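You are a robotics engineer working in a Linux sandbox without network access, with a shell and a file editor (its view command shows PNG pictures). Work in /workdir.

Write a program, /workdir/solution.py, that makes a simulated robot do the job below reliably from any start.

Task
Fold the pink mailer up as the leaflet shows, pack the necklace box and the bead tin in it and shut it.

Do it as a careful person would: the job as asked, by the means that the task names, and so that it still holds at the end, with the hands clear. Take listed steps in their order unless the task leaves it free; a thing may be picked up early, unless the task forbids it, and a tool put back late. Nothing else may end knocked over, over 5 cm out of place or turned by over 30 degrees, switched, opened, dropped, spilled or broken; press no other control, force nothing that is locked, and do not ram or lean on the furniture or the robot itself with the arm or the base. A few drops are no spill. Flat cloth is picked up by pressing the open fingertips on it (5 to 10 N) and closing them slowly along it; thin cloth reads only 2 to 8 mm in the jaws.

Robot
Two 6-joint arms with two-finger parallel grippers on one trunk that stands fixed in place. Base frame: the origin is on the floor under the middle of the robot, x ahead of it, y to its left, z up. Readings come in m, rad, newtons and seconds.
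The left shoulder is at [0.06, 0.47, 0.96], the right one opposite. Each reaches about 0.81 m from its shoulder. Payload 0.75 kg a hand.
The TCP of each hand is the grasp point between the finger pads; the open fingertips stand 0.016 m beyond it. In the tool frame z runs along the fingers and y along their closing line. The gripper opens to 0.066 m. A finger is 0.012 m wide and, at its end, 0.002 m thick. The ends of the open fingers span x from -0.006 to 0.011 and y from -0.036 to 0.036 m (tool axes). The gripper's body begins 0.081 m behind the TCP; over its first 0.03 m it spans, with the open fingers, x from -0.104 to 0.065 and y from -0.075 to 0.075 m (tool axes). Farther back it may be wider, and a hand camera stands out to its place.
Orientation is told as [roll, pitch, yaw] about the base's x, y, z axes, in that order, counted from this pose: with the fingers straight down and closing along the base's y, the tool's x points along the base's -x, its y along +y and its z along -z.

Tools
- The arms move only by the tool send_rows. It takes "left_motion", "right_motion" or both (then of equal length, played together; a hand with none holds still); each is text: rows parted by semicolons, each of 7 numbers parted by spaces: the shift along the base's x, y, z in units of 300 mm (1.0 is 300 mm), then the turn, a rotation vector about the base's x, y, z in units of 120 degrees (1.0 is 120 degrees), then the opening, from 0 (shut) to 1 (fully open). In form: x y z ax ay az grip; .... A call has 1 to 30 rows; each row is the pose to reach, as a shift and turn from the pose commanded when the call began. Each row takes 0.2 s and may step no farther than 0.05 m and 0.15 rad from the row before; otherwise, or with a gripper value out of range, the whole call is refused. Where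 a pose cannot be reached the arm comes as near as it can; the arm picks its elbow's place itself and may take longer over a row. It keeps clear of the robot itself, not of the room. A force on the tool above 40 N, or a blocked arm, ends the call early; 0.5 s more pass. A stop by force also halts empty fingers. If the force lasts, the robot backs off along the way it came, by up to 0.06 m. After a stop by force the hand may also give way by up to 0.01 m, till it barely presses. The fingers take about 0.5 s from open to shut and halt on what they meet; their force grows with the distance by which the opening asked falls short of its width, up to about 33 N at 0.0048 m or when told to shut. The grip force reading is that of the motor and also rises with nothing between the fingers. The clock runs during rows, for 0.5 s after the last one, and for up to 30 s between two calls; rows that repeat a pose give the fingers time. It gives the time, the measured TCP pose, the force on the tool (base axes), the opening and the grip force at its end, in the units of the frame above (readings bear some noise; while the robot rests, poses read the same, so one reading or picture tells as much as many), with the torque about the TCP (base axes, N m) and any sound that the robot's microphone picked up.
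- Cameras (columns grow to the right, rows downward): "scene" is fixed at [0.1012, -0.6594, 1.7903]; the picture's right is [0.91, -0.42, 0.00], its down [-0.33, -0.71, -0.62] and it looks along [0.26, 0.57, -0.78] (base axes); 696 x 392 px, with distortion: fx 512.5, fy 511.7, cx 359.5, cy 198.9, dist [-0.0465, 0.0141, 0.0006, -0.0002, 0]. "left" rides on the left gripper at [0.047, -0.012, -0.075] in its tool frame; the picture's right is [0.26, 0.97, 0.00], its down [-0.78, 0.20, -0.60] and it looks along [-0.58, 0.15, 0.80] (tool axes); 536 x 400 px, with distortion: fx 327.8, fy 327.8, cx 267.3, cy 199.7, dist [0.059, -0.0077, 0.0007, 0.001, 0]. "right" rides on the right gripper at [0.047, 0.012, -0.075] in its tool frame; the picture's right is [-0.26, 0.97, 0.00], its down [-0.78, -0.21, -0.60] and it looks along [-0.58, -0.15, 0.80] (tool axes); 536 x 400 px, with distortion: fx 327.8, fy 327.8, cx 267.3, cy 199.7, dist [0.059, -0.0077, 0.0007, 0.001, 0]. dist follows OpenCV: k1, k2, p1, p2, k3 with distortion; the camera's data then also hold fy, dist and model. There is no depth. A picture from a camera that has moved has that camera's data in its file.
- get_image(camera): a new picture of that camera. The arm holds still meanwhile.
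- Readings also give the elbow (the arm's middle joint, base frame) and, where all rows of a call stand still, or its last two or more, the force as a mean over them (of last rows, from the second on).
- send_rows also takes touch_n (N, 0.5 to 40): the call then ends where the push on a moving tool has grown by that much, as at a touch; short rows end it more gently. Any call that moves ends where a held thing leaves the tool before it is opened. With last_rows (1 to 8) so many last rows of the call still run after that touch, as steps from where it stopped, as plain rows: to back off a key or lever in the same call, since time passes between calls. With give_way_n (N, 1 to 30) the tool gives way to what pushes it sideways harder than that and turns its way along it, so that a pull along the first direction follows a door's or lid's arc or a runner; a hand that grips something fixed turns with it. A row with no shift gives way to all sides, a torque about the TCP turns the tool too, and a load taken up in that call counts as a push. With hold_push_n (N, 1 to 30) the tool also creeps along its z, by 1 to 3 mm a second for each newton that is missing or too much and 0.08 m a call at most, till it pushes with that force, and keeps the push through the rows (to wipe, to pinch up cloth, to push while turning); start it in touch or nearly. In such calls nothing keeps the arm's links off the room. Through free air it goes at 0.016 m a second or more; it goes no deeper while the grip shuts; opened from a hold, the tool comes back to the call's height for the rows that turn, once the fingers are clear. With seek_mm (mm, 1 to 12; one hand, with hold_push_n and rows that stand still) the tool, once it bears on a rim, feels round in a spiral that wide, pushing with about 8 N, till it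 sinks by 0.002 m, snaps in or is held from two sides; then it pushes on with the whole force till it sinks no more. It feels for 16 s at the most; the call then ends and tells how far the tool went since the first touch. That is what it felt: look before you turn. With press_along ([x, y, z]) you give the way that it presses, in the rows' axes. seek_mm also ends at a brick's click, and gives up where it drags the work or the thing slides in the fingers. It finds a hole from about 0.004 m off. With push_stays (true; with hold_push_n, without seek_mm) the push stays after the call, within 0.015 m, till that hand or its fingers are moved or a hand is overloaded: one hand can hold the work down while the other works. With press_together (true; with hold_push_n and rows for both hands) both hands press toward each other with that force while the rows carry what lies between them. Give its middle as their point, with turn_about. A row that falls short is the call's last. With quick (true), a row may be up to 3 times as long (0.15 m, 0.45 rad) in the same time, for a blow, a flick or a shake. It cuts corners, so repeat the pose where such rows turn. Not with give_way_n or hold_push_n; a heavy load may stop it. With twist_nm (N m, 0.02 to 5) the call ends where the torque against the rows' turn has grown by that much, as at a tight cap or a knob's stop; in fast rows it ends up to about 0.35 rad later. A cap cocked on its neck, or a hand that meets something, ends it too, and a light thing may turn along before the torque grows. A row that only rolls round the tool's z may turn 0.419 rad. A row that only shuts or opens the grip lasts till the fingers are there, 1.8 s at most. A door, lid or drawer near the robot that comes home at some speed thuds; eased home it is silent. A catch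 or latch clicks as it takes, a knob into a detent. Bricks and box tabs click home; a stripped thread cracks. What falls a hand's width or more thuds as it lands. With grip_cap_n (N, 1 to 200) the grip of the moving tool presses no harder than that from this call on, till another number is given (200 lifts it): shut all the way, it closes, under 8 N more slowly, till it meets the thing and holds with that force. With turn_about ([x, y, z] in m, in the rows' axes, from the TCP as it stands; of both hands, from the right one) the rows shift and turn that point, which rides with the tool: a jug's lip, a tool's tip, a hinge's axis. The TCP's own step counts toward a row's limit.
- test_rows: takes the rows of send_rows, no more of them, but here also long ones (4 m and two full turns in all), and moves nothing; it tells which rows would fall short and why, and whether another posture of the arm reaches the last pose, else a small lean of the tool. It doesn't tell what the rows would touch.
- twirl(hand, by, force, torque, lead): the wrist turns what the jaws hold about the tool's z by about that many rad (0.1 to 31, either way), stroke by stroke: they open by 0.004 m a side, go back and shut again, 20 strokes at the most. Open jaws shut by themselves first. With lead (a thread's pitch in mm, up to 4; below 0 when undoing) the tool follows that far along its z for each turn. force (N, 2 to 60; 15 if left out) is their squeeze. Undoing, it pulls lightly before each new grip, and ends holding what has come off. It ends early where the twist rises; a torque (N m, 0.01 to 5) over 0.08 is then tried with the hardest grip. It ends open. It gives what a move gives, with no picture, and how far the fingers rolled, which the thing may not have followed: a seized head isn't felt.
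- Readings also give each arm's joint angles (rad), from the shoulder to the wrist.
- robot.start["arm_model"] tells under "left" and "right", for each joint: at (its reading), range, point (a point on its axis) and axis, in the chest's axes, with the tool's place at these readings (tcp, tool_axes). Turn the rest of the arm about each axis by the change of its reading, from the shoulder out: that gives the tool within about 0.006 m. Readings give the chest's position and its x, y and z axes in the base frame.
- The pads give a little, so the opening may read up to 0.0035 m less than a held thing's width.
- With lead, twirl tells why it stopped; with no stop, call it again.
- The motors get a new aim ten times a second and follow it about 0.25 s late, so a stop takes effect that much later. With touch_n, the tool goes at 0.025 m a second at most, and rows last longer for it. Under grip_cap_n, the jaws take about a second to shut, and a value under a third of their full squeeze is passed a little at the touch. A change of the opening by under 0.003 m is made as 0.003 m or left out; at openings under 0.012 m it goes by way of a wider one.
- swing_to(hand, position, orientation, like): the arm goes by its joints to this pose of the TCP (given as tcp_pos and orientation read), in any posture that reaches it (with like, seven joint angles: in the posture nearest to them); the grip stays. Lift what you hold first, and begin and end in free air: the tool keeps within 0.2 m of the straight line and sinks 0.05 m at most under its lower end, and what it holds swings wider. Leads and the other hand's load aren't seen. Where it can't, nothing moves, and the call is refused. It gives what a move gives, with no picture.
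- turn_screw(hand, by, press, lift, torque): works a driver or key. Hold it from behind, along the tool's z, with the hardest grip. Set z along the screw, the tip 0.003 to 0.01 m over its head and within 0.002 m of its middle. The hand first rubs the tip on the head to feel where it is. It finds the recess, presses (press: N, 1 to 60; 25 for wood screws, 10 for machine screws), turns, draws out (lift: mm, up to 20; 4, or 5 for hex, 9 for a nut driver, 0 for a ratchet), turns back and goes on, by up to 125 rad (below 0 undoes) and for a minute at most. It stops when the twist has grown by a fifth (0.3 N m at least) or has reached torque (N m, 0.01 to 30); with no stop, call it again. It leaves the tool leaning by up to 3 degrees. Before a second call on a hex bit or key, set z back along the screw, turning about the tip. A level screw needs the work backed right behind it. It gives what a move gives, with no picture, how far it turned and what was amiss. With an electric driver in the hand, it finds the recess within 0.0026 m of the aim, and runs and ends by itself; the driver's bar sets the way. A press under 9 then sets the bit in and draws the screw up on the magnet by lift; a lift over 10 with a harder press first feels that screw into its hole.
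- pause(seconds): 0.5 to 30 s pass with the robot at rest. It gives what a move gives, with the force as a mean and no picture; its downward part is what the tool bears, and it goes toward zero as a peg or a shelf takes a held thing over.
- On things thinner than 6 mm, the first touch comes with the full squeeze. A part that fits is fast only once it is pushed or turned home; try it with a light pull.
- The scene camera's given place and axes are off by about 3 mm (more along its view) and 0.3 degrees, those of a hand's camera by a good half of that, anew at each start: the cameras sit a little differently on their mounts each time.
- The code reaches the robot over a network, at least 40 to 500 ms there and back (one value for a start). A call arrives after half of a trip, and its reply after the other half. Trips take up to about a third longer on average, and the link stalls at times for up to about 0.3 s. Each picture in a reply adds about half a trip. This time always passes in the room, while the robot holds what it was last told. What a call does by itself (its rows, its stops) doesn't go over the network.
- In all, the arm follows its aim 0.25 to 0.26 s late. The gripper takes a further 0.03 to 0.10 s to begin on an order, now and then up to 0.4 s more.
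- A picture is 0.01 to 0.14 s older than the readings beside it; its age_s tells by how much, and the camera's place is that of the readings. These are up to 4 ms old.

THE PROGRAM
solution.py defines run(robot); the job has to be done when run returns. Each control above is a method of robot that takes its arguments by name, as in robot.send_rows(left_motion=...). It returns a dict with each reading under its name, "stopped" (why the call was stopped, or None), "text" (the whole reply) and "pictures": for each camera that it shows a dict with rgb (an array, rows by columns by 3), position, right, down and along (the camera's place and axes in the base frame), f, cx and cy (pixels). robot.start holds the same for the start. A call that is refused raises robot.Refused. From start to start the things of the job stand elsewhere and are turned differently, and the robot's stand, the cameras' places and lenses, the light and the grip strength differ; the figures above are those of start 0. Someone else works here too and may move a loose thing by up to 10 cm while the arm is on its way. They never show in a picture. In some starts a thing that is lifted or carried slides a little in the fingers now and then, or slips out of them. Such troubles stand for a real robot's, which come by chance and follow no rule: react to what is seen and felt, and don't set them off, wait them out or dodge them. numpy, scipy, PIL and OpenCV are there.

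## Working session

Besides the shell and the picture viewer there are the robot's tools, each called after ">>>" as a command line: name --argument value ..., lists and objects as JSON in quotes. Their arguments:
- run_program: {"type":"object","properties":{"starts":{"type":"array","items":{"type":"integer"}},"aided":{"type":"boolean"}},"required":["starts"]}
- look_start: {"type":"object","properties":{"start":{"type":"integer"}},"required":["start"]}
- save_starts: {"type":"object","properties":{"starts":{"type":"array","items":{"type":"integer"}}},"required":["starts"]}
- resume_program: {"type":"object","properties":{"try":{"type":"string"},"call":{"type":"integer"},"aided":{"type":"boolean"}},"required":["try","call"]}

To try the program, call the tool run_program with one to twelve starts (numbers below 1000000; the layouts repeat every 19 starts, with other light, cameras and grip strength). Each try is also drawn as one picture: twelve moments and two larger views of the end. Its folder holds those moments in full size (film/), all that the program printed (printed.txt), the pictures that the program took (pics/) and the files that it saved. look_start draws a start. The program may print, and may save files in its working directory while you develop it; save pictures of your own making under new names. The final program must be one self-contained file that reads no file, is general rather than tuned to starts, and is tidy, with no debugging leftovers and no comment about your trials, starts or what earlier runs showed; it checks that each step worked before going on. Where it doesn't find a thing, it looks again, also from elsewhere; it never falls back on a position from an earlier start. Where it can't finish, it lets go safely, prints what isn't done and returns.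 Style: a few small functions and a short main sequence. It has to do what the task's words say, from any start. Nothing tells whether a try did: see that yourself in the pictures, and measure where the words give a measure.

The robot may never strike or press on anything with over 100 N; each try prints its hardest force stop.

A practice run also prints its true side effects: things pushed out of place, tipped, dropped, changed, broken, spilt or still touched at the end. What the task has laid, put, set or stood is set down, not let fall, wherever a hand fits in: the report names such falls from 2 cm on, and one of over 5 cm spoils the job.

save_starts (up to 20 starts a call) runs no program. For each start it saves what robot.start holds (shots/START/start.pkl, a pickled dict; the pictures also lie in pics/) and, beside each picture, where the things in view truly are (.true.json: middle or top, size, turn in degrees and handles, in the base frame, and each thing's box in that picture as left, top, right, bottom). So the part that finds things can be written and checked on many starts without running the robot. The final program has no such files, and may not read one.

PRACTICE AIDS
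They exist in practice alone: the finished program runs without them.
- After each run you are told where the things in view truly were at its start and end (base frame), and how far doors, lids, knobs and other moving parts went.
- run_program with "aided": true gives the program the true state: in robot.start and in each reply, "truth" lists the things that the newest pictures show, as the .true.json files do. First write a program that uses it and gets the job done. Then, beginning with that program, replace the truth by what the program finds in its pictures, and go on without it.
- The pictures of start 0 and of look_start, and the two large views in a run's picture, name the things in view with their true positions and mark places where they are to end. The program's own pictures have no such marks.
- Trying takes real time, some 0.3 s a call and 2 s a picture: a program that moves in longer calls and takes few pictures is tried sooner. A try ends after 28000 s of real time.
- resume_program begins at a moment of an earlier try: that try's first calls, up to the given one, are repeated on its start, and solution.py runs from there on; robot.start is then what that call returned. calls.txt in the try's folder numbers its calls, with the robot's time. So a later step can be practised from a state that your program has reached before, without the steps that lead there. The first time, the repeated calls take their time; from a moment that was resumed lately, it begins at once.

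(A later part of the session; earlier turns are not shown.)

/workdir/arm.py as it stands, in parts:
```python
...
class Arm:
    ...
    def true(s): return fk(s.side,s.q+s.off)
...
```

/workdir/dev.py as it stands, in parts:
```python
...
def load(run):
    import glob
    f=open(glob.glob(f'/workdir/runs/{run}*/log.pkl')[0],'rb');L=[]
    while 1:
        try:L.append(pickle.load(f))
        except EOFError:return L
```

```bash
cd /workdir; cat src/p5_work.py; cat dev.py t.py lay.py pics.py mont.py build.sh
```

```text
# ------------------------------------------------------------------ choosing how to move

def poses_of(way):
    return np.array([point[0] if isinstance(point, tuple) else point for point in way])


def way_cost(arm, way, points, gap=0):
    T = poses_of(way)
    return strain(arm.side, T, points, gap).max() + 10 * (np.diff(joints_for(arm.side, T), axis=0) ** 2).sum()


def easiest(arm, make_way, options, points, gap=0, dislike=lambda *option: 0):
    """The option whose way suits the arm best and keeps clear of the points."""
    return min(options, key=lambda option: way_cost(arm, make_way(*option), points, gap) + dislike(*option))


def cheapest_chain(side, options, costs):
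    """One pose out of each set, such that their costs and the joints' travel add up to least."""
    keep = [np.argsort(c)[:250] for c in costs]
    Q = [joints_for(side, T[k]) for T, k in zip(options, keep)]
    total, before = costs[0][keep[0]], []
    for a, b, c, k in zip(Q, Q[1:], costs[1:], keep[1:]):
        D = total[:, None] + 10 * ((a[:, None] - b) ** 2).sum(-1)
        before.append(D.argmin(0))
        total = D.min(0) + c[k]
    pick = [total.argmin()]
    for b in before[::-1]:
        pick.insert(0, b[pick[0]])
    return [T[k[i]] for T, k, i in zip(options, keep, pick)]


def astride(side, tilt, forwards, flip):
    """Fingers that close across a side wall, pointing inwards by tilt and towards the lid by forwards."""
    return turn(ACROSS, -forwards) @ lean(-90 * side, tilt, 90 * flip)


def on_card(panel, at, towards, flip):
    """The tool pose that has a panel between the fingertips, which lie at `at` and point along `towards` on the blank."""
    z, y = unit([*towards, 0]), -flip * UP
    return panel @ placed(np.array([np.cross(y, z), y, z]).T, (*at, CARD / 2), TIP)


def slant(degrees, end, side):
    """The direction on the blank in from one side, slanting in from one end."""
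    return -np.array([end * np.sin(np.radians(degrees)), side * np.cos(np.radians(degrees))])


def repeat(what, done, act, tries=4):
    """Acts until it is seen to be done."""
    for attempt in range(tries):
        if done():
            return
        act(attempt)
    if not done():
        raise Unfinished(what)


# ------------------------------------------------------------------ holding and moving the mailer

def free_place(w, wish, reach_out=0):
    """The place nearest the wish where the mailer lies on the table, well clear of the board."""
    P = mailer_points(w.fold)
    P = P[P[:, 2] < 45][::2]
    P = np.vstack([P, P[P[:, 1] < P[:, 1].min() + 5] - reach_out * ACROSS])
    near, far = w.table_span
    for offset in sorted(product(range(-30, 61, 10), range(0, 240, 10), range(-12, 13, 4)),
                         key=lambda d: np.hypot(d[0], d[1]) + 4 * abs(d[2])):
        place = np.add(wish, offset)
        Q = apply(on_table(*place), P)
        to_board = (np.abs(apply(inv(w.things[BOARD]), Q)) - np.array(SIZE[BOARD]) / 2)[:, :2].max(1).min()
        if to_board > 15 and place[0] > near and Q[:, 0].max() < far:
            return place
    raise Unfinished("there is no room for the mailer")


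def lies_at(w, place):
    return np.linalg.norm(w.place[:2] - place[:2]) < 12 and abs(w.place[2] - place[2]) < 4


def press_on(w, arm, at, tilts, force):
    """Sets both fingertips on the flat card and presses it to the table."""
    def way(azimuth, tilt):
        T = w.M @ placed(lean(azimuth - 90 * arm.side, tilt), (*at, 10), TIP)
        return [shifted(T, 30 * UP), T]

    arm.contact = TIP
    above, near = way(*easiest(arm, way, product((0, -15, 15), tilts), w.obstacles(arm, above=15), JAWS))
    w.travel(arm, above, 0.9)
    arm.reach(near)
    arm.go(shifted(near, -11 * UP), step=3)
    arm.bear(force)


def hold_flat(w, u):
    press_on(w, w.right, (u, -200), (30, 36), 18)


def drag(w, wish):
    """Slides the blank to a place with the left hand's fingertips."""
    def slide(_):
        press_on(w, arm, (-25, 0), (20,), 6)
        held = inv(w.M) @ arm.aim
        moved = on_table(*place[:2], w.place[2]) @ held
        arm.go((arm.aim, None, 3 * unit(moved[:3, 3] - arm.aim[:3, 3]) - 6 * UP), moved, step=8)
        arm.go((moved, None, -6 * UP), on_table(*place) @ held, step=8, swing=2)
        arm.let_go(by=50)
        w.place = place.astype(float)
        w.look(arm)

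    arm, place = w.left, free_place(w, wish)
    repeat("the blank is not moved to its work place", lambda: lies_at(w, place), slide)


def pinch_wall(w, side, height, folds=({},)):
    """Holds the mailer by a finished side wall, out of the way of panels that will take these folds."""
    def way(u, forwards, flip):
        T = w.M @ placed(astride(side, 0, forwards, flip), (u, 95 * side, height), TIP)
        return [shifted(T, (85 - height) * UP), T]

    def pinch(attempt):
        if attempt:
            arm.let_go(0.45)
            w.look(arm)
        own = [part(kind, side) for kind in ("outer", "top", "inner", "front_ear", "back_ear")]
        points = np.vstack([w.obstacles(arm, own, fold, 25) for fold in folds])
        options = product((0, 10, -10, -20), (24, 32, 40, 50, 58), (1, -1))
        above, low = way(*easiest(arm, way, options, points, 30, lambda u, forwards, flip: forwards / 30))
        w.travel(arm, above, 0.45)
        arm.reach(low, step=12)
        arm.set_grip(0)
        arm.bear(8)

    arm = w.arm[side]
    arm.contact = TIP
    repeat("the side wall is not gripped", lambda: arm.push.any() and 6 < arm.gap < 12, pinch)


def carry(w, place):
    """Slides the mailer to a place with the left hand, which holds it by its wall."""
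    arm, start = w.left, w.place
    held = inv(w.M) @ arm.aim
    arm.go((arm.aim, None, (0, 0, 0)))
    arm.reach(*[on_table(*p) @ held for p in np.linspace(start, place, 9)[1:]], step=12, swing=3)
    arm.bear(6)
    w.place = place.astype(float)


# ------------------------------------------------------------------ front and back walls

def pry(w, arm, name, edge, lifted):
    """Slides a fingertip along the table against a flat panel's edge and takes it up by friction. Gives the table's height."""
    def way(flip):
        return [w.M @ placed(astride(side, 18, 0, flip), edge + 8 * out + 35 * UP, fingertip(flip))]

    out, edge = np.array([*PANELS[name][1], 0]), np.array([*edge, 0])
    side = out[1]
    flip, = easiest(arm, way, [(1,), (-1,)], w.obstacles(arm, above=5), JAWS)
    arm.contact = fingertip(flip)

    def tip_at(p):
        return w.M @ placed(astride(side, 18, 0, flip), p, arm.contact)

    w.travel(arm, way(flip)[0], 1)
    arm.reach(tip_at(edge + 7 * out + 7 * UP))
    arm.go(tip_at(edge + 7 * out - 4 * UP), step=3)
    floor = arm.tip()[2] - TABLE
    arm.go(tip_at(edge - 7 * out + (floor - 2) * UP), step=3)
    arm.go(tip_at(edge - 7 * out + (floor + 4) * UP), step=0.4)
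    arc = [panel_frames({k: t * angle for k, angle in lifted.items()})[name] for t in np.linspace(0.14, 1, 8)]
    arm.go(*[tip_at(apply(F, edge - 8 * out + 0.5 * UP) + floor * UP) for F in arc], step=3)
    w.robot.pause(seconds=3)
    arm.go(shifted(arm.aim, 35 * w.M[:3, :3] @ out), step=8)
    w.fold.update({k: angle / 2 for k, angle in lifted.items()})
    w.look(arm, *lifted, views=1)
    return floor


def raise_end_wall(w, end):
    """Folds the front or back wall far over by its left ear, so that it springs back to upright."""
    def handle(wall_angle, ear_angle):
        return on_card(w.panel(ear, {wall: wall_angle, ear: ear_angle}), (102 * end, 126), slant(35, end, LEFT), -end)

    def slide_under():
        arm.contact = fingertip(-end)
        R = (inv(w.M) @ handle(0, 45))[:3, :3]
        outside, near, under = [w.M @ placed(R, (98 * end, v, z), arm.contact) for v, z in ((168, 30), (163, 4), (138, 4))]
        w.travel(arm, outside, 1)
        arm.reach(near)
        arm.go(under, step=5)
        arm.contact = TIP
        arm.go((handle(0, 45), 0.15), step=4)

    def fold_over(attempt):
        if w.fold[wall] < 15:
            repeat(f"the {wall} wall's ear is not lifted", lambda: w.fold[ear] > 9,
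                   lambda _: pry(w, arm, ear, (80 * end, 152), {ear: 40}), 5)
            slide_under()
        else:
            w.approach(arm, handle(w.fold[wall], w.fold[ear]), 0.6)
        arm.set_grip(0)
        if arm.gap > 1:
            swing = [(25, 30), (50, 17), (75, 3), (100, -8), (120, -15), (138, -30)]
            for angles in [a for a in swing if a[0] > w.fold[wall]]:
                arm.go(handle(*angles), step=10)
                arm.learn_lag()
            arm.go((handle(146, -42), None, -6 * UP), (handle(152, -52), None, -10 * UP), (handle(156, -56), None, -14 * UP), step=2)
            w.robot.pause(seconds=14)
            arm.go((handle(138, -30), None, (0, 0, 0)), handle(115, -10), handle(96, 0), handle(94, 30), step=10)
            w.fold.update({wall: 88, ear: 0, ear_of(end, RIGHT): -25})
        arm.let_go(0.7, 60)
        w.look(arm, wall, ear, ear_of(end, RIGHT))

    arm, wall, ear = w.left, WALL[end], ear_of(end, LEFT)
    repeat(f"the {wall} wall is not raised", lambda: w.fold[wall] > 72, fold_over, 3)


def sweep_ear(w, end, side):
    """Draws an ear that has sprung outwards over the flat side wall: one finger holds that down, the other closes."""
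    arm, ear = w.arm[side], ear_of(end, side)
    R = max((lean(-90 * side, 40, roll) for roll in (6, -6)), key=lambda R: R[0, 1] * R[2, 1] * end)
    anchor = -np.sign(R[0, 1]) * end
    u = max(15, end * apply(panel_frames(w.fold)[ear], (106 * end, 152 * side, 0))[0] - 56) * end
    arm.contact = fingertip(anchor)
    way = [w.M @ placed(R, (u, v * side, z), arm.contact) for v, z in ((180, 35), (165, 20), (132, 12), (132, 1))]
    w.travel(arm, way[0], 1)
    arm.reach(way[1])
    arm.go(way[2], step=10)
    arm.go(way[3], step=3)
    arm.bear(5)
    arm.go(*[(arm.aim @ frame(p=anchor * JAWS / 2 * (1 - grip) * ACROSS), grip) for grip in np.linspace(0.91, 0.27, 8)])
    arm.go((shifted(arm.aim, 8 * UP), 0.5, (0, 0, 0)), shifted(arm.aim, 40 * side * w.M[:3, 1] + 60 * UP))
    w.fold[ear] = 10.0
    w.look(arm, ear, WALL[end], views=1)


def ear_way(w, arm, end, side, angles):
    """Poses in which the shut fingertips push on the ear's outer face at each of these angles."""
    ear, options, costs = ear_of(end, side), [], []
    face = panel_points(ear, 5, 0)
    face = face[face[:, 0] * end > 92]
    for angle in angles:
        E, R = w.panel(ear, {ear: angle}), w.M[:3, :3] @ LEANS
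        normal = E[:3, 2]
        T = placed(R[R[:, :, 2] @ normal > -0.1], apply(E, (101 * end, 136 * side, 0)), TIP)
        T = T[np.argsort(-slack(joints_for(arm.side, T)))[:700]]
        for _ in range(6):
            T[:, :3, 3] -= np.outer(short(finger_room(T, apply(E, face)), 1), normal)
        options.append(T)
        costs.append(strain(arm.side, T, w.obstacles(arm, [ear], above=20)) + 2 * (1 - T[:, :3, 2] @ normal))
    return cheapest_chain(arm.side, options, costs)


def fold_ear(w, end, side):
    """Pushes an ear far in, so that it springs back to stand along the side."""
    def push(attempt):
        repeat(f"the {ear} is not drawn in", lambda: w.fold[ear] > 0, lambda _: sweep_ear(w, end, side))
        arm.contact = TIP
        way = ear_way(w, arm, end, side, np.linspace(w.fold[ear] - 16, 150 + 5 * attempt, 9))
        w.approach(arm, way[0], 0)
        arm.go(*way[1:5], step=8)
        arm.learn_lag()
        arm.go(*way[5:], step=8)
        w.robot.pause(seconds=12)
        arm.go(*way[-2:2:-1], backed(way[3], 50), step=10)
        w.fold[ear] = 86.0
        w.look(arm, ear, WALL[end])

    arm, ear = w.arm[side], ear_of(end, side)
    repeat(f"the {ear} is not folded in", lambda: w.fold[ear] > 82, push)


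def square_wall(w, end):
    """Pulls the front or back wall upright by its folded left ear."""
    def on_ear(angle):
        forwards = 27 + end * np.interp(angle, (w.fold[wall], 96), (-6, 6))
        at = apply(panel_frames({wall: angle, ear: 90})[ear], (94.5 * end, 130, CARD / 2))
        return w.M @ placed(astride(LEFT, 0, forwards, 1), at, TIP)

    def pull(_):
        arm.contact = TIP
        w.approach(arm, on_ear(w.fold[wall]), 0.6)
        arm.set_grip(0)
        arm.go(on_ear(96), step=4)
        arm.go(on_ear(90))
        arm.let_go(0.6, 50)
        w.fold[wall] = 88.0
        w.look(arm, wall, ear)

    arm, wall, ear = w.left, WALL[end], ear_of(end, LEFT)
    repeat(f"the {wall} wall is not upright", lambda: w.fold[wall] > 84, pull)


# ------------------------------------------------------------------ side walls

def roll_way(w, side, forwards, flip):
    """One fingertip gets under the strip, raises it and rolls it in; the other comes down outside, and they close."""
    def behind(outer, top):
        return apply(panel_frames(strip_fold(side, outer, top))[part("inner", side)], (0, 210 * side, 0))[1:] * (side, 1)

    # each key: v and z of the inner fingertip, tilt, share of the lean towards the lid, gap
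    keys = [(262, 45, 38, 0, 0), (242, 7, 38, 0, 0), (214, 9, 38, 0, 0), (202, 34, 38, 0, 0)]
    keys += [(*behind(outer, top), *rest) for outer, top, *rest in (
        (20, 25, 38, 0.15, 0), (45, 25, 32, 0.4, 15), (68, 27, 25, 0.65, 40), (88, 32, 16, 1, 66), (90, 42, 10, 1, 66),
        (90, 50, 8, 1, 60), (90, 58, 5, 1, 55), (90, 66, 2, 1, 48), (90, 72, 0, 1, 41))]
    keys += [(101 - gap, z, 0, 1, gap) for gap, z in ((38, 22), (34, 12), (26, 10), (18, 9), (11, 9))]
    return [(w.M @ placed(astride(side, tilt, share * forwards, flip), (0, v * side, z), fingertip(-flip, gap)), gap / JAWS)
            for v, z, tilt, share, gap in keys]


def roll_in(w, side, make_room):
    """Raises a side wall and rolls its inner part in, until the tabs click."""
    def lifted():
        return w.fold[top] + w.fold[inner] + w.fold[outer] > 16

    def plan(first, last):
        points = w.obstacles(arm, [outer, top, inner, ear_of(BACK, side), ear_of(FRONT, side)], above=70)
        option = easiest(arm, lambda *option: roll_way(w, side, *option)[first:last], product((24, 28, 34, 40), (1, -1)), points, 30)
        return option, roll_way(w, side, *option)

    arm, (outer, top, inner) = w.arm[side], strip_fold(side, 0, 0)
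    repeat("a side wall is not lifted", lifted, lambda _: pry(w, arm, inner, (0, 229 * side), strip_fold(side, 0, 32)), 5)
    arm.contact = TIP
    if w.fold[outer] < 30:
        _, way = plan(0, 7 if make_room else None)
        w.travel(arm, *way[0])
        arm.reach(way[1])
        arm.go(way[2], step=5)
        arm.go(*way[3:7], step=8)
        arm.learn_lag()
        if make_room:
            arm.go(shifted(arm.aim, -20 * side * w.M[:3, 1] - 10 * UP), step=8)
            w.robot.pause(seconds=8)
            arm.go(way[5], way[4], step=12)
            w.fold.update(strip_fold(side, 48, 18))
            w.look(arm, outer, top, inner, views=1)
            make_room()
    option, way = plan(4, None)
    if w.fold[outer] >= 30:
        w.travel(arm, *way[4])
        arm.go(*way[5:7], step=8)
    arm.go(*way[7:9], step=8)
    arm.learn_lag()
    arm.go(*way[9:13], step=4)
    arm.go(*way[13:], (way[-1][0], 0), step=3)
    seat_tabs(w, side, *option)
    w.fold.update(strip_fold(side, 90, 90))
    w.look(arm, outer, top, inner)


def seat_tabs(w, side, forwards, flip):
    """Slides down the wall with a light pinch, which draws the inner wall's tabs into their slots."""
    arm = w.arm[side]
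    high, low = [w.M @ placed(astride(side, 0, forwards, flip), (0, 95 * side, z), TIP) for z in (42, 8)]
    for _ in range(2):
        arm.set_grip(0.3, grip_cap_n=200)
        arm.reach(high)
        arm.set_grip(0, grip_cap_n=11)
        arm.go(low, step=3)
        if arm.clicks:
            break
    arm.let_go(0.45, 95)


def press_top(w, side):
    """Lays the flank of the shut fingers on the wall's top and presses it level."""
    def way(u, forwards, flip):
        return [w.M @ placed(astride(side, 30, forwards, flip), (u, 83 * side, z), TIP) for z in (90, 68, 54)]

    arm = w.arm[side]
    arm.contact = TIP
    points = w.obstacles(arm, list(strip_fold(side, 0, 0)), above=70)
    above, near, low = way(*easiest(arm, way, product((0, -15), (0, 15, 30), (1, -1)), points))
    w.travel(arm, above, 0)
    arm.reach(near)
    arm.go(low, step=3)
    arm.bear(18)
    w.robot.pause(seconds=4)
    arm.let_go(by=40)


def fold_side_wall(w, side, make_room=None):
    def stands():
        return w.arm[side].clicks and w.fold[part("outer", side)] > 80 and w.fold[part("top", side)] + w.fold[part("inner", side)] > 165

    w.arm[side].clicks = 0
    repeat(f"the {HAND_NAME[side]} wall is not rolled in", stands, lambda _: roll_in(w, side, make_room), 3)
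    press_top(w, side)


# ------------------------------------------------------------------ packing

SPOT = {BOX: (5, -29), TIN: (10, 33)}


def pack_once(w, name):
    def way(grasp_turn, spot_turn, tilt, roll):
        grasp = placed(lean(0, tilt, roll), (2, 0, 6), TIP)
        A, B = w.things[name] @ frame(turn(UP, grasp_turn)) @ grasp, w.M @ frame(turn(UP, spot_turn), (*SPOT[name], CARD)) @ grasp
        return [A, *[shifted(blend(A, B, t), 80 * UP) for t in np.linspace(0, 1, 6)], B]

    arm = w.right
    arm.contact = TIP
    turns = ((0, 180), (0,)) if name == BOX else (range(0, 360, 30), (-30, 0, 20, 40))
    option = easiest(arm, way, product(*turns, (14, 20, 26, 32), (0, 180)), w.obstacles(arm, above=70), 58,
                     lambda grasp_turn, spot_turn, tilt, roll: tilt / 20)
    grasp, *across, spot = way(*option)
    w.travel(arm, shifted(grasp, 50 * UP), 1)
    arm.reach(shifted(grasp, 22 * UP))
    arm.reach(grasp)
    arm.set_grip(0, grip_cap_n=12)
    arm.reach(*across)
    arm.reach(shifted(spot, 15 * UP), step=10)
    arm.go(shifted(spot, -2 * UP), step=4)
    arm.set_grip(min(1, (arm.gap + 8) / JAWS), grip_cap_n=200)
    arm.go(shifted(arm.aim, 80 * UP), step=10)
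    w.things[name] = w.M @ frame(turn(UP, option[1]), (*SPOT[name], CARD))


def pack(w, name):
    def attempt(_):
        pack_once(w, name)
        w.find(name)

    w.find(name)
    repeat(f"the {name} is not packed", lambda: np.all(np.abs(apply(inv(w.M), w.things[name][:3, 3])[:2]) < (40, 65)), attempt)


# ------------------------------------------------------------------ flap, wings and lid

def swing_by_grip(w, arm, name, make_pose, options, peak, skip):
    """Grips a panel of the upright lid and swings it about its crease."""
    def way(*option):
        return [make_pose(angle, *option) for angle in np.linspace(w.fold[name], peak, 11)]

    arm.contact = TIP
    poses = way(*easiest(arm, lambda *option: way(*option)[::2], options, w.obstacles(arm, skip, above=20)))
    w.approach(arm, poses[0], 0.6, 60)
    arm.set_grip(0)
    if arm.gap > 1:
        arm.go(*poses[1:])
        w.robot.pause(seconds=10)
        arm.go(*poses[-2:5:-1])
        w.fold[name] += 0.6 * (peak - w.fold[name])
    arm.let_go(0.5, 65)


def fold_flap(w):
    def on_flap(angle, degrees, flip):
        return on_card(w.panel("flap", {"flap": angle, "lid": w.fold["lid"] - 4}), (278, 68), slant(degrees, BACK, LEFT), flip)

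    def bend(_):
        swing_by_grip(w, w.left, "flap", on_flap, product((0, 15, 30), (1, -1)), 145, ["flap", "lid", "left_wing"])
        w.fold["left_wing"] = -12.0
        w.look(w.left, "flap", "lid", "left_wing")

    repeat("the flap is not folded", lambda: w.fold["flap"] > 70, bend, 3)


def crimp_way(w, side, peak, tilt, roll):
    """One finger sweeps the wing round while the other passes behind the lid; at the end they squeeze the fold."""
    way = []
    for angle in np.linspace(w.fold[part("wing", side)] - 18, peak, 13):
        c, s = np.cos(np.radians(angle)), np.sin(np.radians(angle))
        ahead = 30 * s + np.interp(angle, (0, 90, 150), (-6, 0, 3))
        behind = min(ahead, np.interp(angle, (120, peak), (-8, 0)))
        at = apply(w.panel("lid"), (157, side * (86.7 + 30 * c + 2 * s), (ahead + behind) / 2))
        way.append((placed(w.M[:3, :3] @ lean(-90 * side, tilt, roll), at, TIP), (ahead - behind) / JAWS))
    return way


def fold_wing(w, side):
    """Twists a wing clear over the side wall, with the lid held back, then crimps it far over."""
    def on_wing(angle, u, degrees, flip):
        lid = np.interp(angle - w.fold[wing], (0, 15), (w.fold["lid"], -6))
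        return on_card(w.panel(wing, {wing: angle, "lid": lid}), (u, 121 * side), slant(degrees, BACK, side), flip)

    def twist(_):
        swing_by_grip(w, arm, wing, on_wing, product((175, 195), (10, 25, 40, 55), (1, -1)), 70, [wing])
        w.look(arm, wing, "lid", views=1)

    def crimp(attempt):
        repeat(f"the {wing} is not turned in", lambda: w.fold[wing] > 28, twist, 3)
        option = easiest(arm, lambda *option: crimp_way(w, side, 155, *option)[::4], product((45, 55, 65, 75), (0, 180)),
                         w.obstacles(arm, [wing, "lid"], above=20), 30, lambda tilt, roll: -tilt / 3)
        way = crimp_way(w, side, 155 + 4 * attempt, *option)
        w.approach(arm, *way[0])
        for k in range(1, len(way), 4):
            arm.go(*way[k:k + 4], step=6)
            arm.learn_lag()
        w.robot.pause(seconds=10)
        arm.go(*way[-2:4:-1], backed(way[5][0], 60), step=10)
        w.fold[wing] = 90.0
        w.look(arm, wing, "lid", "flap")

    arm, wing = w.arm[side], part("wing", side)
    repeat(f"the {wing} is not folded", lambda: w.fold[wing] > 83, crimp, 3)


def wedge_way(w, flip):
    """The jaws sit astride the fold between lid and flap, close it to a wedge and take it down into the box."""
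    way, lid, flap = [], w.fold["lid"], w.fold["flap"]
    keys = [(lid, angle, 28) for angle in np.linspace(flap, 120, 5)]
    for lid, flap, depth in keys + [(angle, 120, np.interp(angle, (60, 78), (28, 23))) for angle in np.linspace(lid, 78, 9)[1:]]:
        fold = {"back": 90, "lid": lid, "flap": flap}
        a, ridge = apply(w.panel("lid", fold), [(244 - depth, 0, 0), (244, 0, 0)])
        b = apply(w.panel("flap", fold), (244 + depth, 0, 0))
        y, z = flip * unit(b - a), unit((a + b) / 2 - ridge)
        way.append((placed(np.array([np.cross(y, z), y, z]).T, (a + b) / 2, TIP), min(1, np.linalg.norm(b - a) / JAWS)))
    return way


def on_lid(w, flip, angle, tilt, gap):
    """One fingertip on the lid near its front, the other ahead of the box."""
    R = max((lean(0, tilt, roll) for roll in (90, -90)), key=lambda R: -flip * R[0, 1])
    at = apply(w.panel("lid", {"back": 90, "lid": angle}), (216, 0, 0))
    return placed(w.M[:3, :3] @ R, at, fingertip(-flip, gap)), gap / JAWS


def shut_lid(w):
    def shut(_):
        flip, = easiest(arm, lambda flip: wedge_way(w, flip), [(1,), (-1,)], w.obstacles(arm, ["flap", "lid", "left_wing", "right_wing"], above=20))
        if w.fold["lid"] < 66:
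            way = wedge_way(w, flip)
            w.approach(arm, way[0][0], 1, 50)
            arm.go(*way, step=8)
            arm.go(*[on_lid(w, flip, *key) for key in ((78, 32, 36), (79, 22, 46), (80, 15, 58))], step=4, swing=3)
        else:
            w.approach(arm, *on_lid(w, flip, w.fold["lid"] - 5, 15, 60))
        arm.go(*[on_lid(w, flip, angle, 15, 60) for angle in (85, 90, 94)], step=4)
        arm.go((arm.aim, None, -8 * UP))
        w.robot.pause(seconds=12)
        arm.let_go()
        w.fold.update(lid=90.0, flap=90.0)
        w.look(arm, "lid", "flap")

    arm = w.left
    arm.contact = TIP
    repeat("the lid is not shut", lambda: w.fold["lid"] > 86, shut, 3)
"""Recording wrapper: logs every call and reply of a try."""
import pickle,numpy as np
class Rec:
    def __init__(s,robot,n0=0):
        s.r=robot;s.start=robot.start;s.Refused=robot.Refused;s.n=n0;s.f=open('log.pkl','wb');s.last=robot.start
        pickle.dump(('start',{},robot.start),s.f)
    def __getattr__(s,name):
        def call(**kw):
            s.n+=1
            r=getattr(s.r,name)(**kw);s.last=r
            pickle.dump((name,kw,r),s.f);s.f.flush();return r
        return call
def load(run):
    import glob
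    f=open(glob.glob(f'/workdir/runs/{run}*/log.pkl')[0],'rb');L=[]
    while 1:
        try:L.append(pickle.load(f))
        except EOFError:return L
from main import *
import pickle,time
from lay import layout
from mont import mont
np.set_printoptions(precision=1,suppress=True,linewidth=200)
class Rb:
    def __init__(s,d): s.start=d
    def get_image(s,camera): return s.start
ims=[];pk=[]
for s in range(19):
    d=pickle.load(open(f'shots/{s}/start.pkl','rb'));w=Bench(Rb(d));t=time.time();v=View(w.left);w.measure([v],rough=True);m=layout(s)['pink mailer']
    print(s,w.place,np.array([*np.array(m['centre'][:2])*1e3,m['yaw']+90]),np.degrees(w.trim[:6]),round(time.time()-t,1))
    im=d['pictures']['left']['rgb'][...,::-1].copy();e=edges_in_sight(v.eye(w.trim[:9],np.zeros(6))@panel_poses(w.state),w.state,v.lens,v.sight)
    im[v.sight<.5]//=2
    for p in e[2]: cv2.circle(im,(int(p[0]),int(p[1])),1,(0,255,0),-1)
    ims.append(im);pk.append(cv2.cvtColor((v.pink*255).astype('u1'),cv2.COLOR_GRAY2BGR))
mont(ims,5,'v/a.png',.72);mont(pk,5,'v/b.png',.5)
import json,numpy as np
def layout(s):
    T={}
    for c in ('scene','left','right'):
        for t in json.load(open(f'/workdir/shots/{s}/pics/000_{c}.true.json'))['things']: T[t['name']]=t
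    if s==13: T['blue bead board']=dict(centre=[.41,-.048,.744],size=[.14,.2,.008],yaw=-60)
    return T
if __name__=='__main__':
  for s in range(19):
    T=layout(s);print(s,[(n[:5],(np.array(T[n]['centre'][:2])*1e3).astype(int).tolist(),T[n]['yaw']) for n in T if 'mailer' not in n])
  print(T['blue bead board'])
import sys,glob,cv2
from mont import mont
d=sorted(glob.glob('/workdir/runs/*'))[-1] if len(sys.argv)<2 or sys.argv[1]=='.' else glob.glob(f'/workdir/runs/{sys.argv[1]}*')[0]
P=[p for p in sorted(glob.glob(d+'/pics/*.png')) if '/000_' not in p]
if len(sys.argv)>2 and sys.argv[2]!='.': P=eval('P['+sys.argv[2]+']')
ims=[]
for p in P:
    im=cv2.imread(p)
    if 'scene' in p: im=cv2.resize(im[0:260,210:558],(536,400),interpolation=cv2.INTER_CUBIC)
    ims.append(im)
mont(ims,min(len(P),int(sys.argv[3]) if len(sys.argv)>3 else 3),'/workdir/v/a.png',float(sys.argv[4]) if len(sys.argv)>4 else 1,[p.split('/')[-1][:-4] for p in P])
import sys,cv2,numpy as np
def mont(ims,cols,out,scale=1,labels=None):
    ims=[cv2.imread(i) if isinstance(i,str) else i for i in ims]
    h=max(i.shape[0] for i in ims);w=max(i.shape[1] for i in ims)
    rows=(len(ims)+cols-1)//cols
    M=np.zeros((rows*h,cols*w,3),np.uint8)
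    for k,i in enumerate(ims):
        i=i.copy()
        if labels: cv2.putText(i,str(labels[k]),(5,20),0,0.6,(0,255,255),2)
        M[k//cols*h:k//cols*h+i.shape[0],k%cols*w:k%cols*w+i.shape[1]]=i
    if scale!=1: M=cv2.resize(M,None,fx=scale,fy=scale,interpolation=cv2.INTER_AREA if scale<1 else cv2.INTER_CUBIC)
    cv2.imwrite(out,M)
if __name__=='__main__':
    mont(sys.argv[4:],int(sys.argv[2]),sys.argv[1],float(sys.argv[3]),[s.split('/')[-1] for s in sys.argv[4:]])
cd /workdir; cat src/p*.py > main.py
```

```bash
cd /workdir; cat lab.py; python3 -c "
import json
d=json.load(open('shots/3/pics/000_scene.true.json'))
for t in d['things']: print(json.dumps(t)[:1500])
print([k for k in d])
"; cat runs/056*/printed.txt | tail -30; ls runs/056*
```

```text
"""Development helpers: truth-driven world, clearance warnings, saved states."""
from core import *
import pickle,dev,flatfit,card
np.set_printoptions(precision=1,suppress=True,linewidth=200)
SHORT={'back wall':'back','front wall':'front','lid':'lid','tuck flap':'tuck'}
for a,b in(('left','L'),('right','R')): SHORT.update({a+' back ear':'bear'+b,a+' front ear':'fear'+b,a+' outer wall':'outer'+b,a+' wall top':'top'+b,a+' inner wall':'inner'+b,a+' lid wing':'wing'+b})
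def boxes(side): return {'rail':(-35,22,-75,75,-105,-81),'d405':(-105,-30,-23,23,-140,-90),'cam':(30,65,-14-12*side,14-12*side,-100,-68),'motor':(-30,30,-35,35,-220,-100)}
def boxpts(b): return np.stack(np.meshgrid(*[np.linspace(b[2*i],b[2*i+1],2+int((b[2*i+1]-b[2*i])/15)) for i in range(3)]),-1).reshape(-1,3)
def boxdist(b,P):
    d=np.maximum(np.array(b[::2])-P,P-np.array(b[1::2]));return (np.linalg.norm(np.maximum(d,0),axis=1)+np.minimum(d.max(1),0)).min()
def panelpts(n):
    P=np.array(PANELS[n][3],float);G=np.stack(np.meshgrid(np.arange(P[:,0].min(),P[:,0].max(),12),np.arange(P[:,1].min(),P[:,1].max(),12)),-1).reshape(-1,2)
    G=np.array([g for g in G if cv2.pointPolygonTest(P.astype('f4'),tuple(map(float,g)),False)>=0]+[a+t*(b-a) for a,b in zip(P,np.roll(P,-1,0)) for t in np.linspace(0,1,6)]);return np.c_[G,np.full(len(G),1.4)]
PP={n:panelpts(n) for n in PANELS}
def clear2(side,T,M,ang,other=None,lim=8):
    out={};F=panel_frames(ang);Ti=inv(T)
    for k,b in boxes(side).items():
        P=apply(T,boxpts(b));out[k+'-table']=P[:,2].min()-TABLE;out[k+'-platform']=boxdist((-500,178,-700,700,740,839),P)
        for n in PANELS: out[k+'-'+n]=boxdist(b,apply(Ti@M@F[n],PP[n]))
        if other is not None:
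            for k2,b2 in boxes(-side).items(): out[k+'-other '+k2]=boxdist(b2,apply(inv(other),P))
    return {k:round(v) for k,v in out.items() if v<lim}
class Rec(dev.Rec):
    def __getattr__(s,name):
        f=super().__getattr__(name)
        def call(**kw):
            r=f(**kw)
            ex=[l[:140] for l in r.get('text','').split('\n') if l and not l.startswith(('time','left_','right_','chest','left joints','right joints','stops so','truth'))]
            if ex and name!='get_image': print('!!',s.n,ex)
            return r
        return call
class Lab:
    def __init__(s,robot,state=None):
        s.r=Rec(robot);s.L=Arm(s.r,'left');s.R=Arm(s.r,'right');s.ang={};s.things={};s.L.other=s.R;s.R.other=s.L
        if state:
            d=pickle.load(open('/workdir/st/'+state,'rb'));s.r.n=d['n'];s.ang=d['ang'];s.M=d['M'];s.tilt=0
            for a in(s.L,s.R): a.__dict__.update(d[a.name])
            s.pic('scene');s.upd()
        else:
            s.upd()
            for a in(s.L,s.R): a.mount=inv(a.read)@camera_pose(robot.start['pictures'][a.name])
    def save(s,name):
        pickle.dump(dict(n=s.r.n,ang=s.ang,M=s.M,**{a.name:{k:v for k,v in a.__dict__.items() if k not in('robot','other')} for a in(s.L,s.R)}),open('/workdir/st/'+name,'wb'));print('saved',name,'call',s.r.n)
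    def upd(s):
        s.seen=[]
        for t in s.r.last.get('truth',[]):
            n=t['name'][12:];s.things[t['name']]=t
            if t['name']=='pink mailer': s.M=frame(turn(UP,t['yaw']+90),[t['centre'][0]*1e3,t['centre'][1]*1e3,TABLE]);s.tilt=t['tilt']
            elif n in SHORT: s.ang[SHORT[n]]=t['now'];s.seen.append(SHORT[n])
    def pose(s,p,R,loc=TIP): return s.M@placed(R,p,loc)
    def where(s,a,loc=None): return apply(inv(s.M),a.at(a.contact if loc is None else loc))
    def say(s,tag,a,names=None,loc=None):
        s.upd();err=a.at(a.contact)-apply(a.aim,a.contact)
        A=' '.join(f'{k}:{s.ang[k]:.0f}'+('' if k in s.seen else '?') for k in (names.split() if names else [k for k in s.ang if abs(s.ang[k])>1.5]) if k in s.ang)
        c=clear2(a.side,a.pose(),s.M,s.ang,(s.R if a is s.L else s.L).pose(),4)
        print(tag,f'#{s.r.n}',s.where(a,loc),'e',(s.M[:3,:3].T@err).round(),f'M{s.M[0,3]:.0f},{s.M[1,3]:.0f},{np.degrees(np.arctan2(s.M[1,0],s.M[0,0])):.0f},{s.tilt}',A,c or '')
    def travel(s,a,T,grip=None):
        o=s.R if a is s.L else s.L
        a.travel(T,np.vstack([mailer_points(s.M,s.ang),hand_points(o.pose(),o.gap,4)]),grip)
    def pic(s,*cams):
        for c in cams: r=s.r.get_image(camera=c)
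        return r['pictures'][c]
    def calib(s,a,poses):
        obs=[];m=lambda T:frame(T[:3,:3],T[:3,3]/1e3);mm=lambda T:frame(T[:3,:3],T[:3,3]*1e3)
        for i,T in enumerate(poses):
            (a.reach if i else a.swing_to)(T);c=s.pic(a.name);M=shifted(s.M,(0,0,1.4));q=joints_for(a.side,camera_pose(c)@inv(a.mount))
            CM,info=flatfit.fit(c,m(inv(forward(a.side,q+a.offset)@a.mount)@M),flatfit.finger_mask(c,a.gap/1e3,m(a.mount)))
            if info and info['n']>80: obs.append((q,M@inv(mm(CM))@inv(a.mount)))
            def f(x): return np.concatenate([np.r_[T[:3,3]-forward(a.side,q+x)[:3,3],rotvec(T[:3,:3]@forward(a.side,q+x)[:3,:3].T)*170] for q,T in obs]+[x/[.02,.01,.02,.05,.05,.05]])
            r=least_squares(f,a.offset);a.q_aim=a.q_aim+r.x-a.offset;a.offset=r.x;a.aim=forward(a.side,a.q_aim)
        print('cal',a.name,len(obs),np.degrees(a.offset),np.abs(r.fun[:-6]).max().round(1))
    def grasp(s,panel,uv,d,ang,flip=1,depth=TIP):
        "tool pose with the fingertips at flat point uv of the panel, pointing along flat direction d"
        z=unit([*d,0.]);y=-UP*flip
        return s.M@panel_frames({**s.ang,**ang})[panel]@placed(np.array([np.cross(y,z),y,z]).T,[*uv,CARD/2],depth)
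{"name": "pink mailer", "centre": [0.347, 0.247, 0.741], "size": [0.196, 0.123, 0.003], "yaw": -63.0, "tilt": 0, "foot_top_z": [0.74, 0.743], "box": [293, 144, 350, 201]}
{"name": "necklace box", "centre": [0.288, -0.218, 0.758], "size": [0.05, 0.095, 0.02], "yaw": 179.0, "tilt": 0, "foot_top_z": [0.748, 0.768], "box": [394, 293, 418, 328]}
{"name": "pink mailer inside", "top": [0.35, 0.249, 0.743], "size": [0.152, 0.096], "yaw": -63.0}
{"name": "bead tin", "centre": [0.296, -0.114, 0.757], "size": [0.052, 0.052, 0.018], "yaw": -5.0, "tilt": 0, "foot_top_z": [0.748, 0.766]}
{"name": "blue bead board", "centre": [0.291, -0.178, 0.744], "size": [0.14, 0.2, 0.008], "yaw": 175.0, "tilt": 0, "foot_top_z": [0.74, 0.748], "box": [383, 253, 436, 342]}
{"name": "pink mailer back wall", "centre": [0.43, 0.29, 0.741], "moves": "turns", "axis": [0.46, -0.89, 0.0], "pivot": [0.402, 0.275, 0.741], "now": -0.0, "shut_open": [90.0, 0.0], "box": [319, 132, 343, 152]}
{"name": "pink mailer left outer wall", "centre": [0.287, 0.362, 0.741], "moves": "turns", "axis": [0.89, 0.46, 0.0], "pivot": [0.302, 0.334, 0.741], "now": 0.0, "shut_open": [90.0, 0.0], "box": [276, 135, 317, 170]}
{"name": "pink mailer left back ear", "centre": [0.372, 0.398, 0.741], "handles": [[0.358, 0.415, 0.741]], "moves": "turns", "axis": [0.89, 0.46, 0.0], "pivot": [0.387, 0.374, 0.741], "now": 0.0, "shut_open": [90.0, 0.0], "box": [305, 128, 330, 144]}
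{"name": "pink mailer left wall top", "centre": [0.271, 0.393, 0.741], "moves": "turns", "axis": [0.89, 0.46, 0.0], "pivot": [0.273, 0.39, 0.741], "now": 0.0, "shut_open": [90.0, 0.0], "box": [276, 135, 300, 160]}
{"name": "pink mailer front wall", "centre": [0.265, 0.204, 0.741], "moves": "turns", "axis": [-0.46, 0.89, 0.0], "pivot": [0.292, 0.219, 0.741], "now": 0.0, "shut_open": [90.0, 0.0], "box": [282, 170, 348, 215]}
{"name": "pink mailer right front ear", "centre": [0.322, 0.096, 0.741], "handles": [[0.335, 0.078, 0.741]], "moves": "turns", "axis": [-0.89, -0.46, 0.0], "pivot": [0.307, 0.119, 0.741], "now": -0.0, "shut_open": [90.0, 0.0], "box": [335, 201, 351, 220]}
{"name": "pink mailer left front ear", "centre": [0.209, 0.313, 0.741], "handles": [[0.203, 0.335, 0.741]], "moves": "turns", "axis": [0.89, 0.46, 0.0], "pivot": [0.22, 0.288, 0.741], "now": -0.0, "shut_open": [90.0, 0.0], "box": [272, 163, 293, 184]}
{"name": "pink mailer lid", "centre": [0.511, 0.332, 0.741], "moves": "turns", "axis": [0.46, -0.89, 0.0], "pivot": [0.457, 0.304, 0.741], "now": -0.0, "shut_open": [90.0, 0.0], "box": [333, 110, 389, 140]}
{"name": "pink mailer left inner wall", "centre": [0.255, 0.424, 0.741], "handles": [[0.245, 0.444, 0.741]], "moves": "turns", "axis": [0.89, 0.46, 0.0], "pivot": [0.27, 0.396, 0.741], "now": 0.0, "shut_open": [90.0, 0.0], "box": [261, 128, 298, 160]}
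{"name": "pink mailer left lid wing", "centre": [0.461, 0.43, 0.741], "handles": [[0.462, 0.456, 0.741]], "moves": "turns", "axis": [0.89, 0.46, 0.0], "pivot": [0.469, 0.408, 0.741], "now": 0.0, "shut_open": [90.0, 0.0], "box": [328, 108, 353, 132]}
{"name": "pink mailer right back ear", "centre": [0.485, 0.18, 0.741], "handles": [[0.491, 0.159, 0.741]], "moves": "turns", "axis": [-0.89, -0.46, 0.0], "pivot": [0.474, 0.206, 0.741], "now": 0.0, "shut_open": [90.0, 0.0], "box": [375, 158, 396, 178]}
['time_s', 'things']
saved h0 call 549
[(35, 0, -1), (76, 15, -1), (157, 30, -1), (220, -15, -1)]
over #556 [ 55.7   0.3 173.2] e [1. 0. 0.] M313,88,24,0 lid:-3 tuck:83 wingL:95 wingR:92 back:90 
-3 #557 [ 57.3  -0.4 173.2] e [ 2. -0.  0.] M312,88,24,0 lid:-3 tuck:83 wingL:95 wingR:92 back:90 
-3 #558 [ 56.5   0.9 172.2] e [1. 0. 2.] M312,87,24,0 lid:-3 tuck:83 wingL:95 wingR:92 back:90 
-3 #559 [ 57.3   1.3 171.9] e [1. 1. 4.] M312,87,24,0 lid:-2 tuck:87 wingL:95 wingR:92 back:90 
-3 #560 [ 57.6   1.5 170.9] e [1. 1. 5.] M312,87,24,0 lid:-2 tuck:95 wingL:95 wingR:92 back:90 
-3 #561 [ 58.3   1.8 168.5] e [1. 1. 4.] M312,87,24,0 lid:-2 tuck:104 wingL:95 wingR:92 back:90 
6 #562 [ 41.7   0.7 166.5] e [1. 1. 5.] M312,88,24,0 lid:5 tuck:106 wingL:95 wingR:92 back:91 
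15 #563 [ 34.9   1.2 161.9] e [5. 3. 5.] M307,87,24,0 lid:7 tuck:114 wingL:95 wingR:92 back:91 
25 #564 [ 20.    1.  156.5] e [5. 3. 7.] M307,87,24,0 lid:16 tuck:115 wingL:95 wingR:92 back:91 
34 #565 [  5.9   0.5 147.6] e [4. 2. 8.] M307,87,24,0 lid:25 tuck:117 wingL:95 wingR:92 back:91 
44 #566 [ -3.7   0.7 133. ] e [2. 2. 5.] M303,85,23,0 lid:34 tuck:126 wingL:95 wingR:92 back:91 
53 #567 [-13.9   0.7 121.9] e [1. 2. 8.] M303,85,23,0 lid:42 tuck:126 wingL:95 wingR:92 back:91 
63 #568 [-23.2   1.1 107.5] e [1. 1. 8.] M306,84,23,0 lid:52 tuck:126 wingL:95 wingR:92 back:91 
72 #569 [-30.5   1.1  91.8] e [ 1. -0.  8.] M309,84,23,0 lid:62 tuck:125 wingL:95 wingR:92 back:91 
saved h1 call 570
73 #571 [-36.5   1.2  89.9] e [5. 1. 7.] M310,84,23,0 lid:65 tuck:125? wingL:95 wingR:92 back:91 front:90 
74 #572 [-42.    1.2  89. ] e [6. 1. 7.] M309,84,23,0 lid:65 tuck:125? wingL:95 wingR:92 back:91 front:90 
75 #573 [-46.1   1.1  88. ] e [6. 3. 6.] M307,84,22,0 lid:67 tuck:125? wingL:95 wingR:92 back:91 front:90 
80 #574 [-49.6   2.7  79.5] e [6. 3. 6.] M307,83,23,0 lid:72 tuck:125? wingL:95 wingR:92 back:91 front:90 
85 #575 [-51.6   2.4  72.4] e [5. 2. 7.] M307,83,23,0 lid:77 tuck:125? wingL:95 wingR:92 back:91 front:90 
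90 #576 [-53.3   2.5  64.2] e [4. 2. 6.] M307,83,23,0 lid:83 tuck:125? wingL:95 wingR:92 back:91 front:90 
94 #577 [-53.6   2.7  57.6] e [3. 3. 6.] M307,83,23,0 lid:87 tuck:125? wingL:95 wingR:92 back:91 front:89 
pressed #579 [-53.7   2.2  51.7] e [2. 6. 0.] M305,85,22,0 lid:91 tuck:125? wingL:95 wingR:92 back:91 front:89 
off #581 [-53.9  -2.5  69.1] e [2. 1. 6.] M305,85,22,0 lid:91 tuck:125? wingL:95 wingR:92 back:91 front:89 
end #585 [-53.6  -3.6 132.8] e [ 2. -0.  5.] M305,85,22,0 lid:91 tuck:89 wingL:95? wingR:92 back:91 front:89 
calls.txt
film
film.png
log.pkl
pics
printed.txt
solution.py
```

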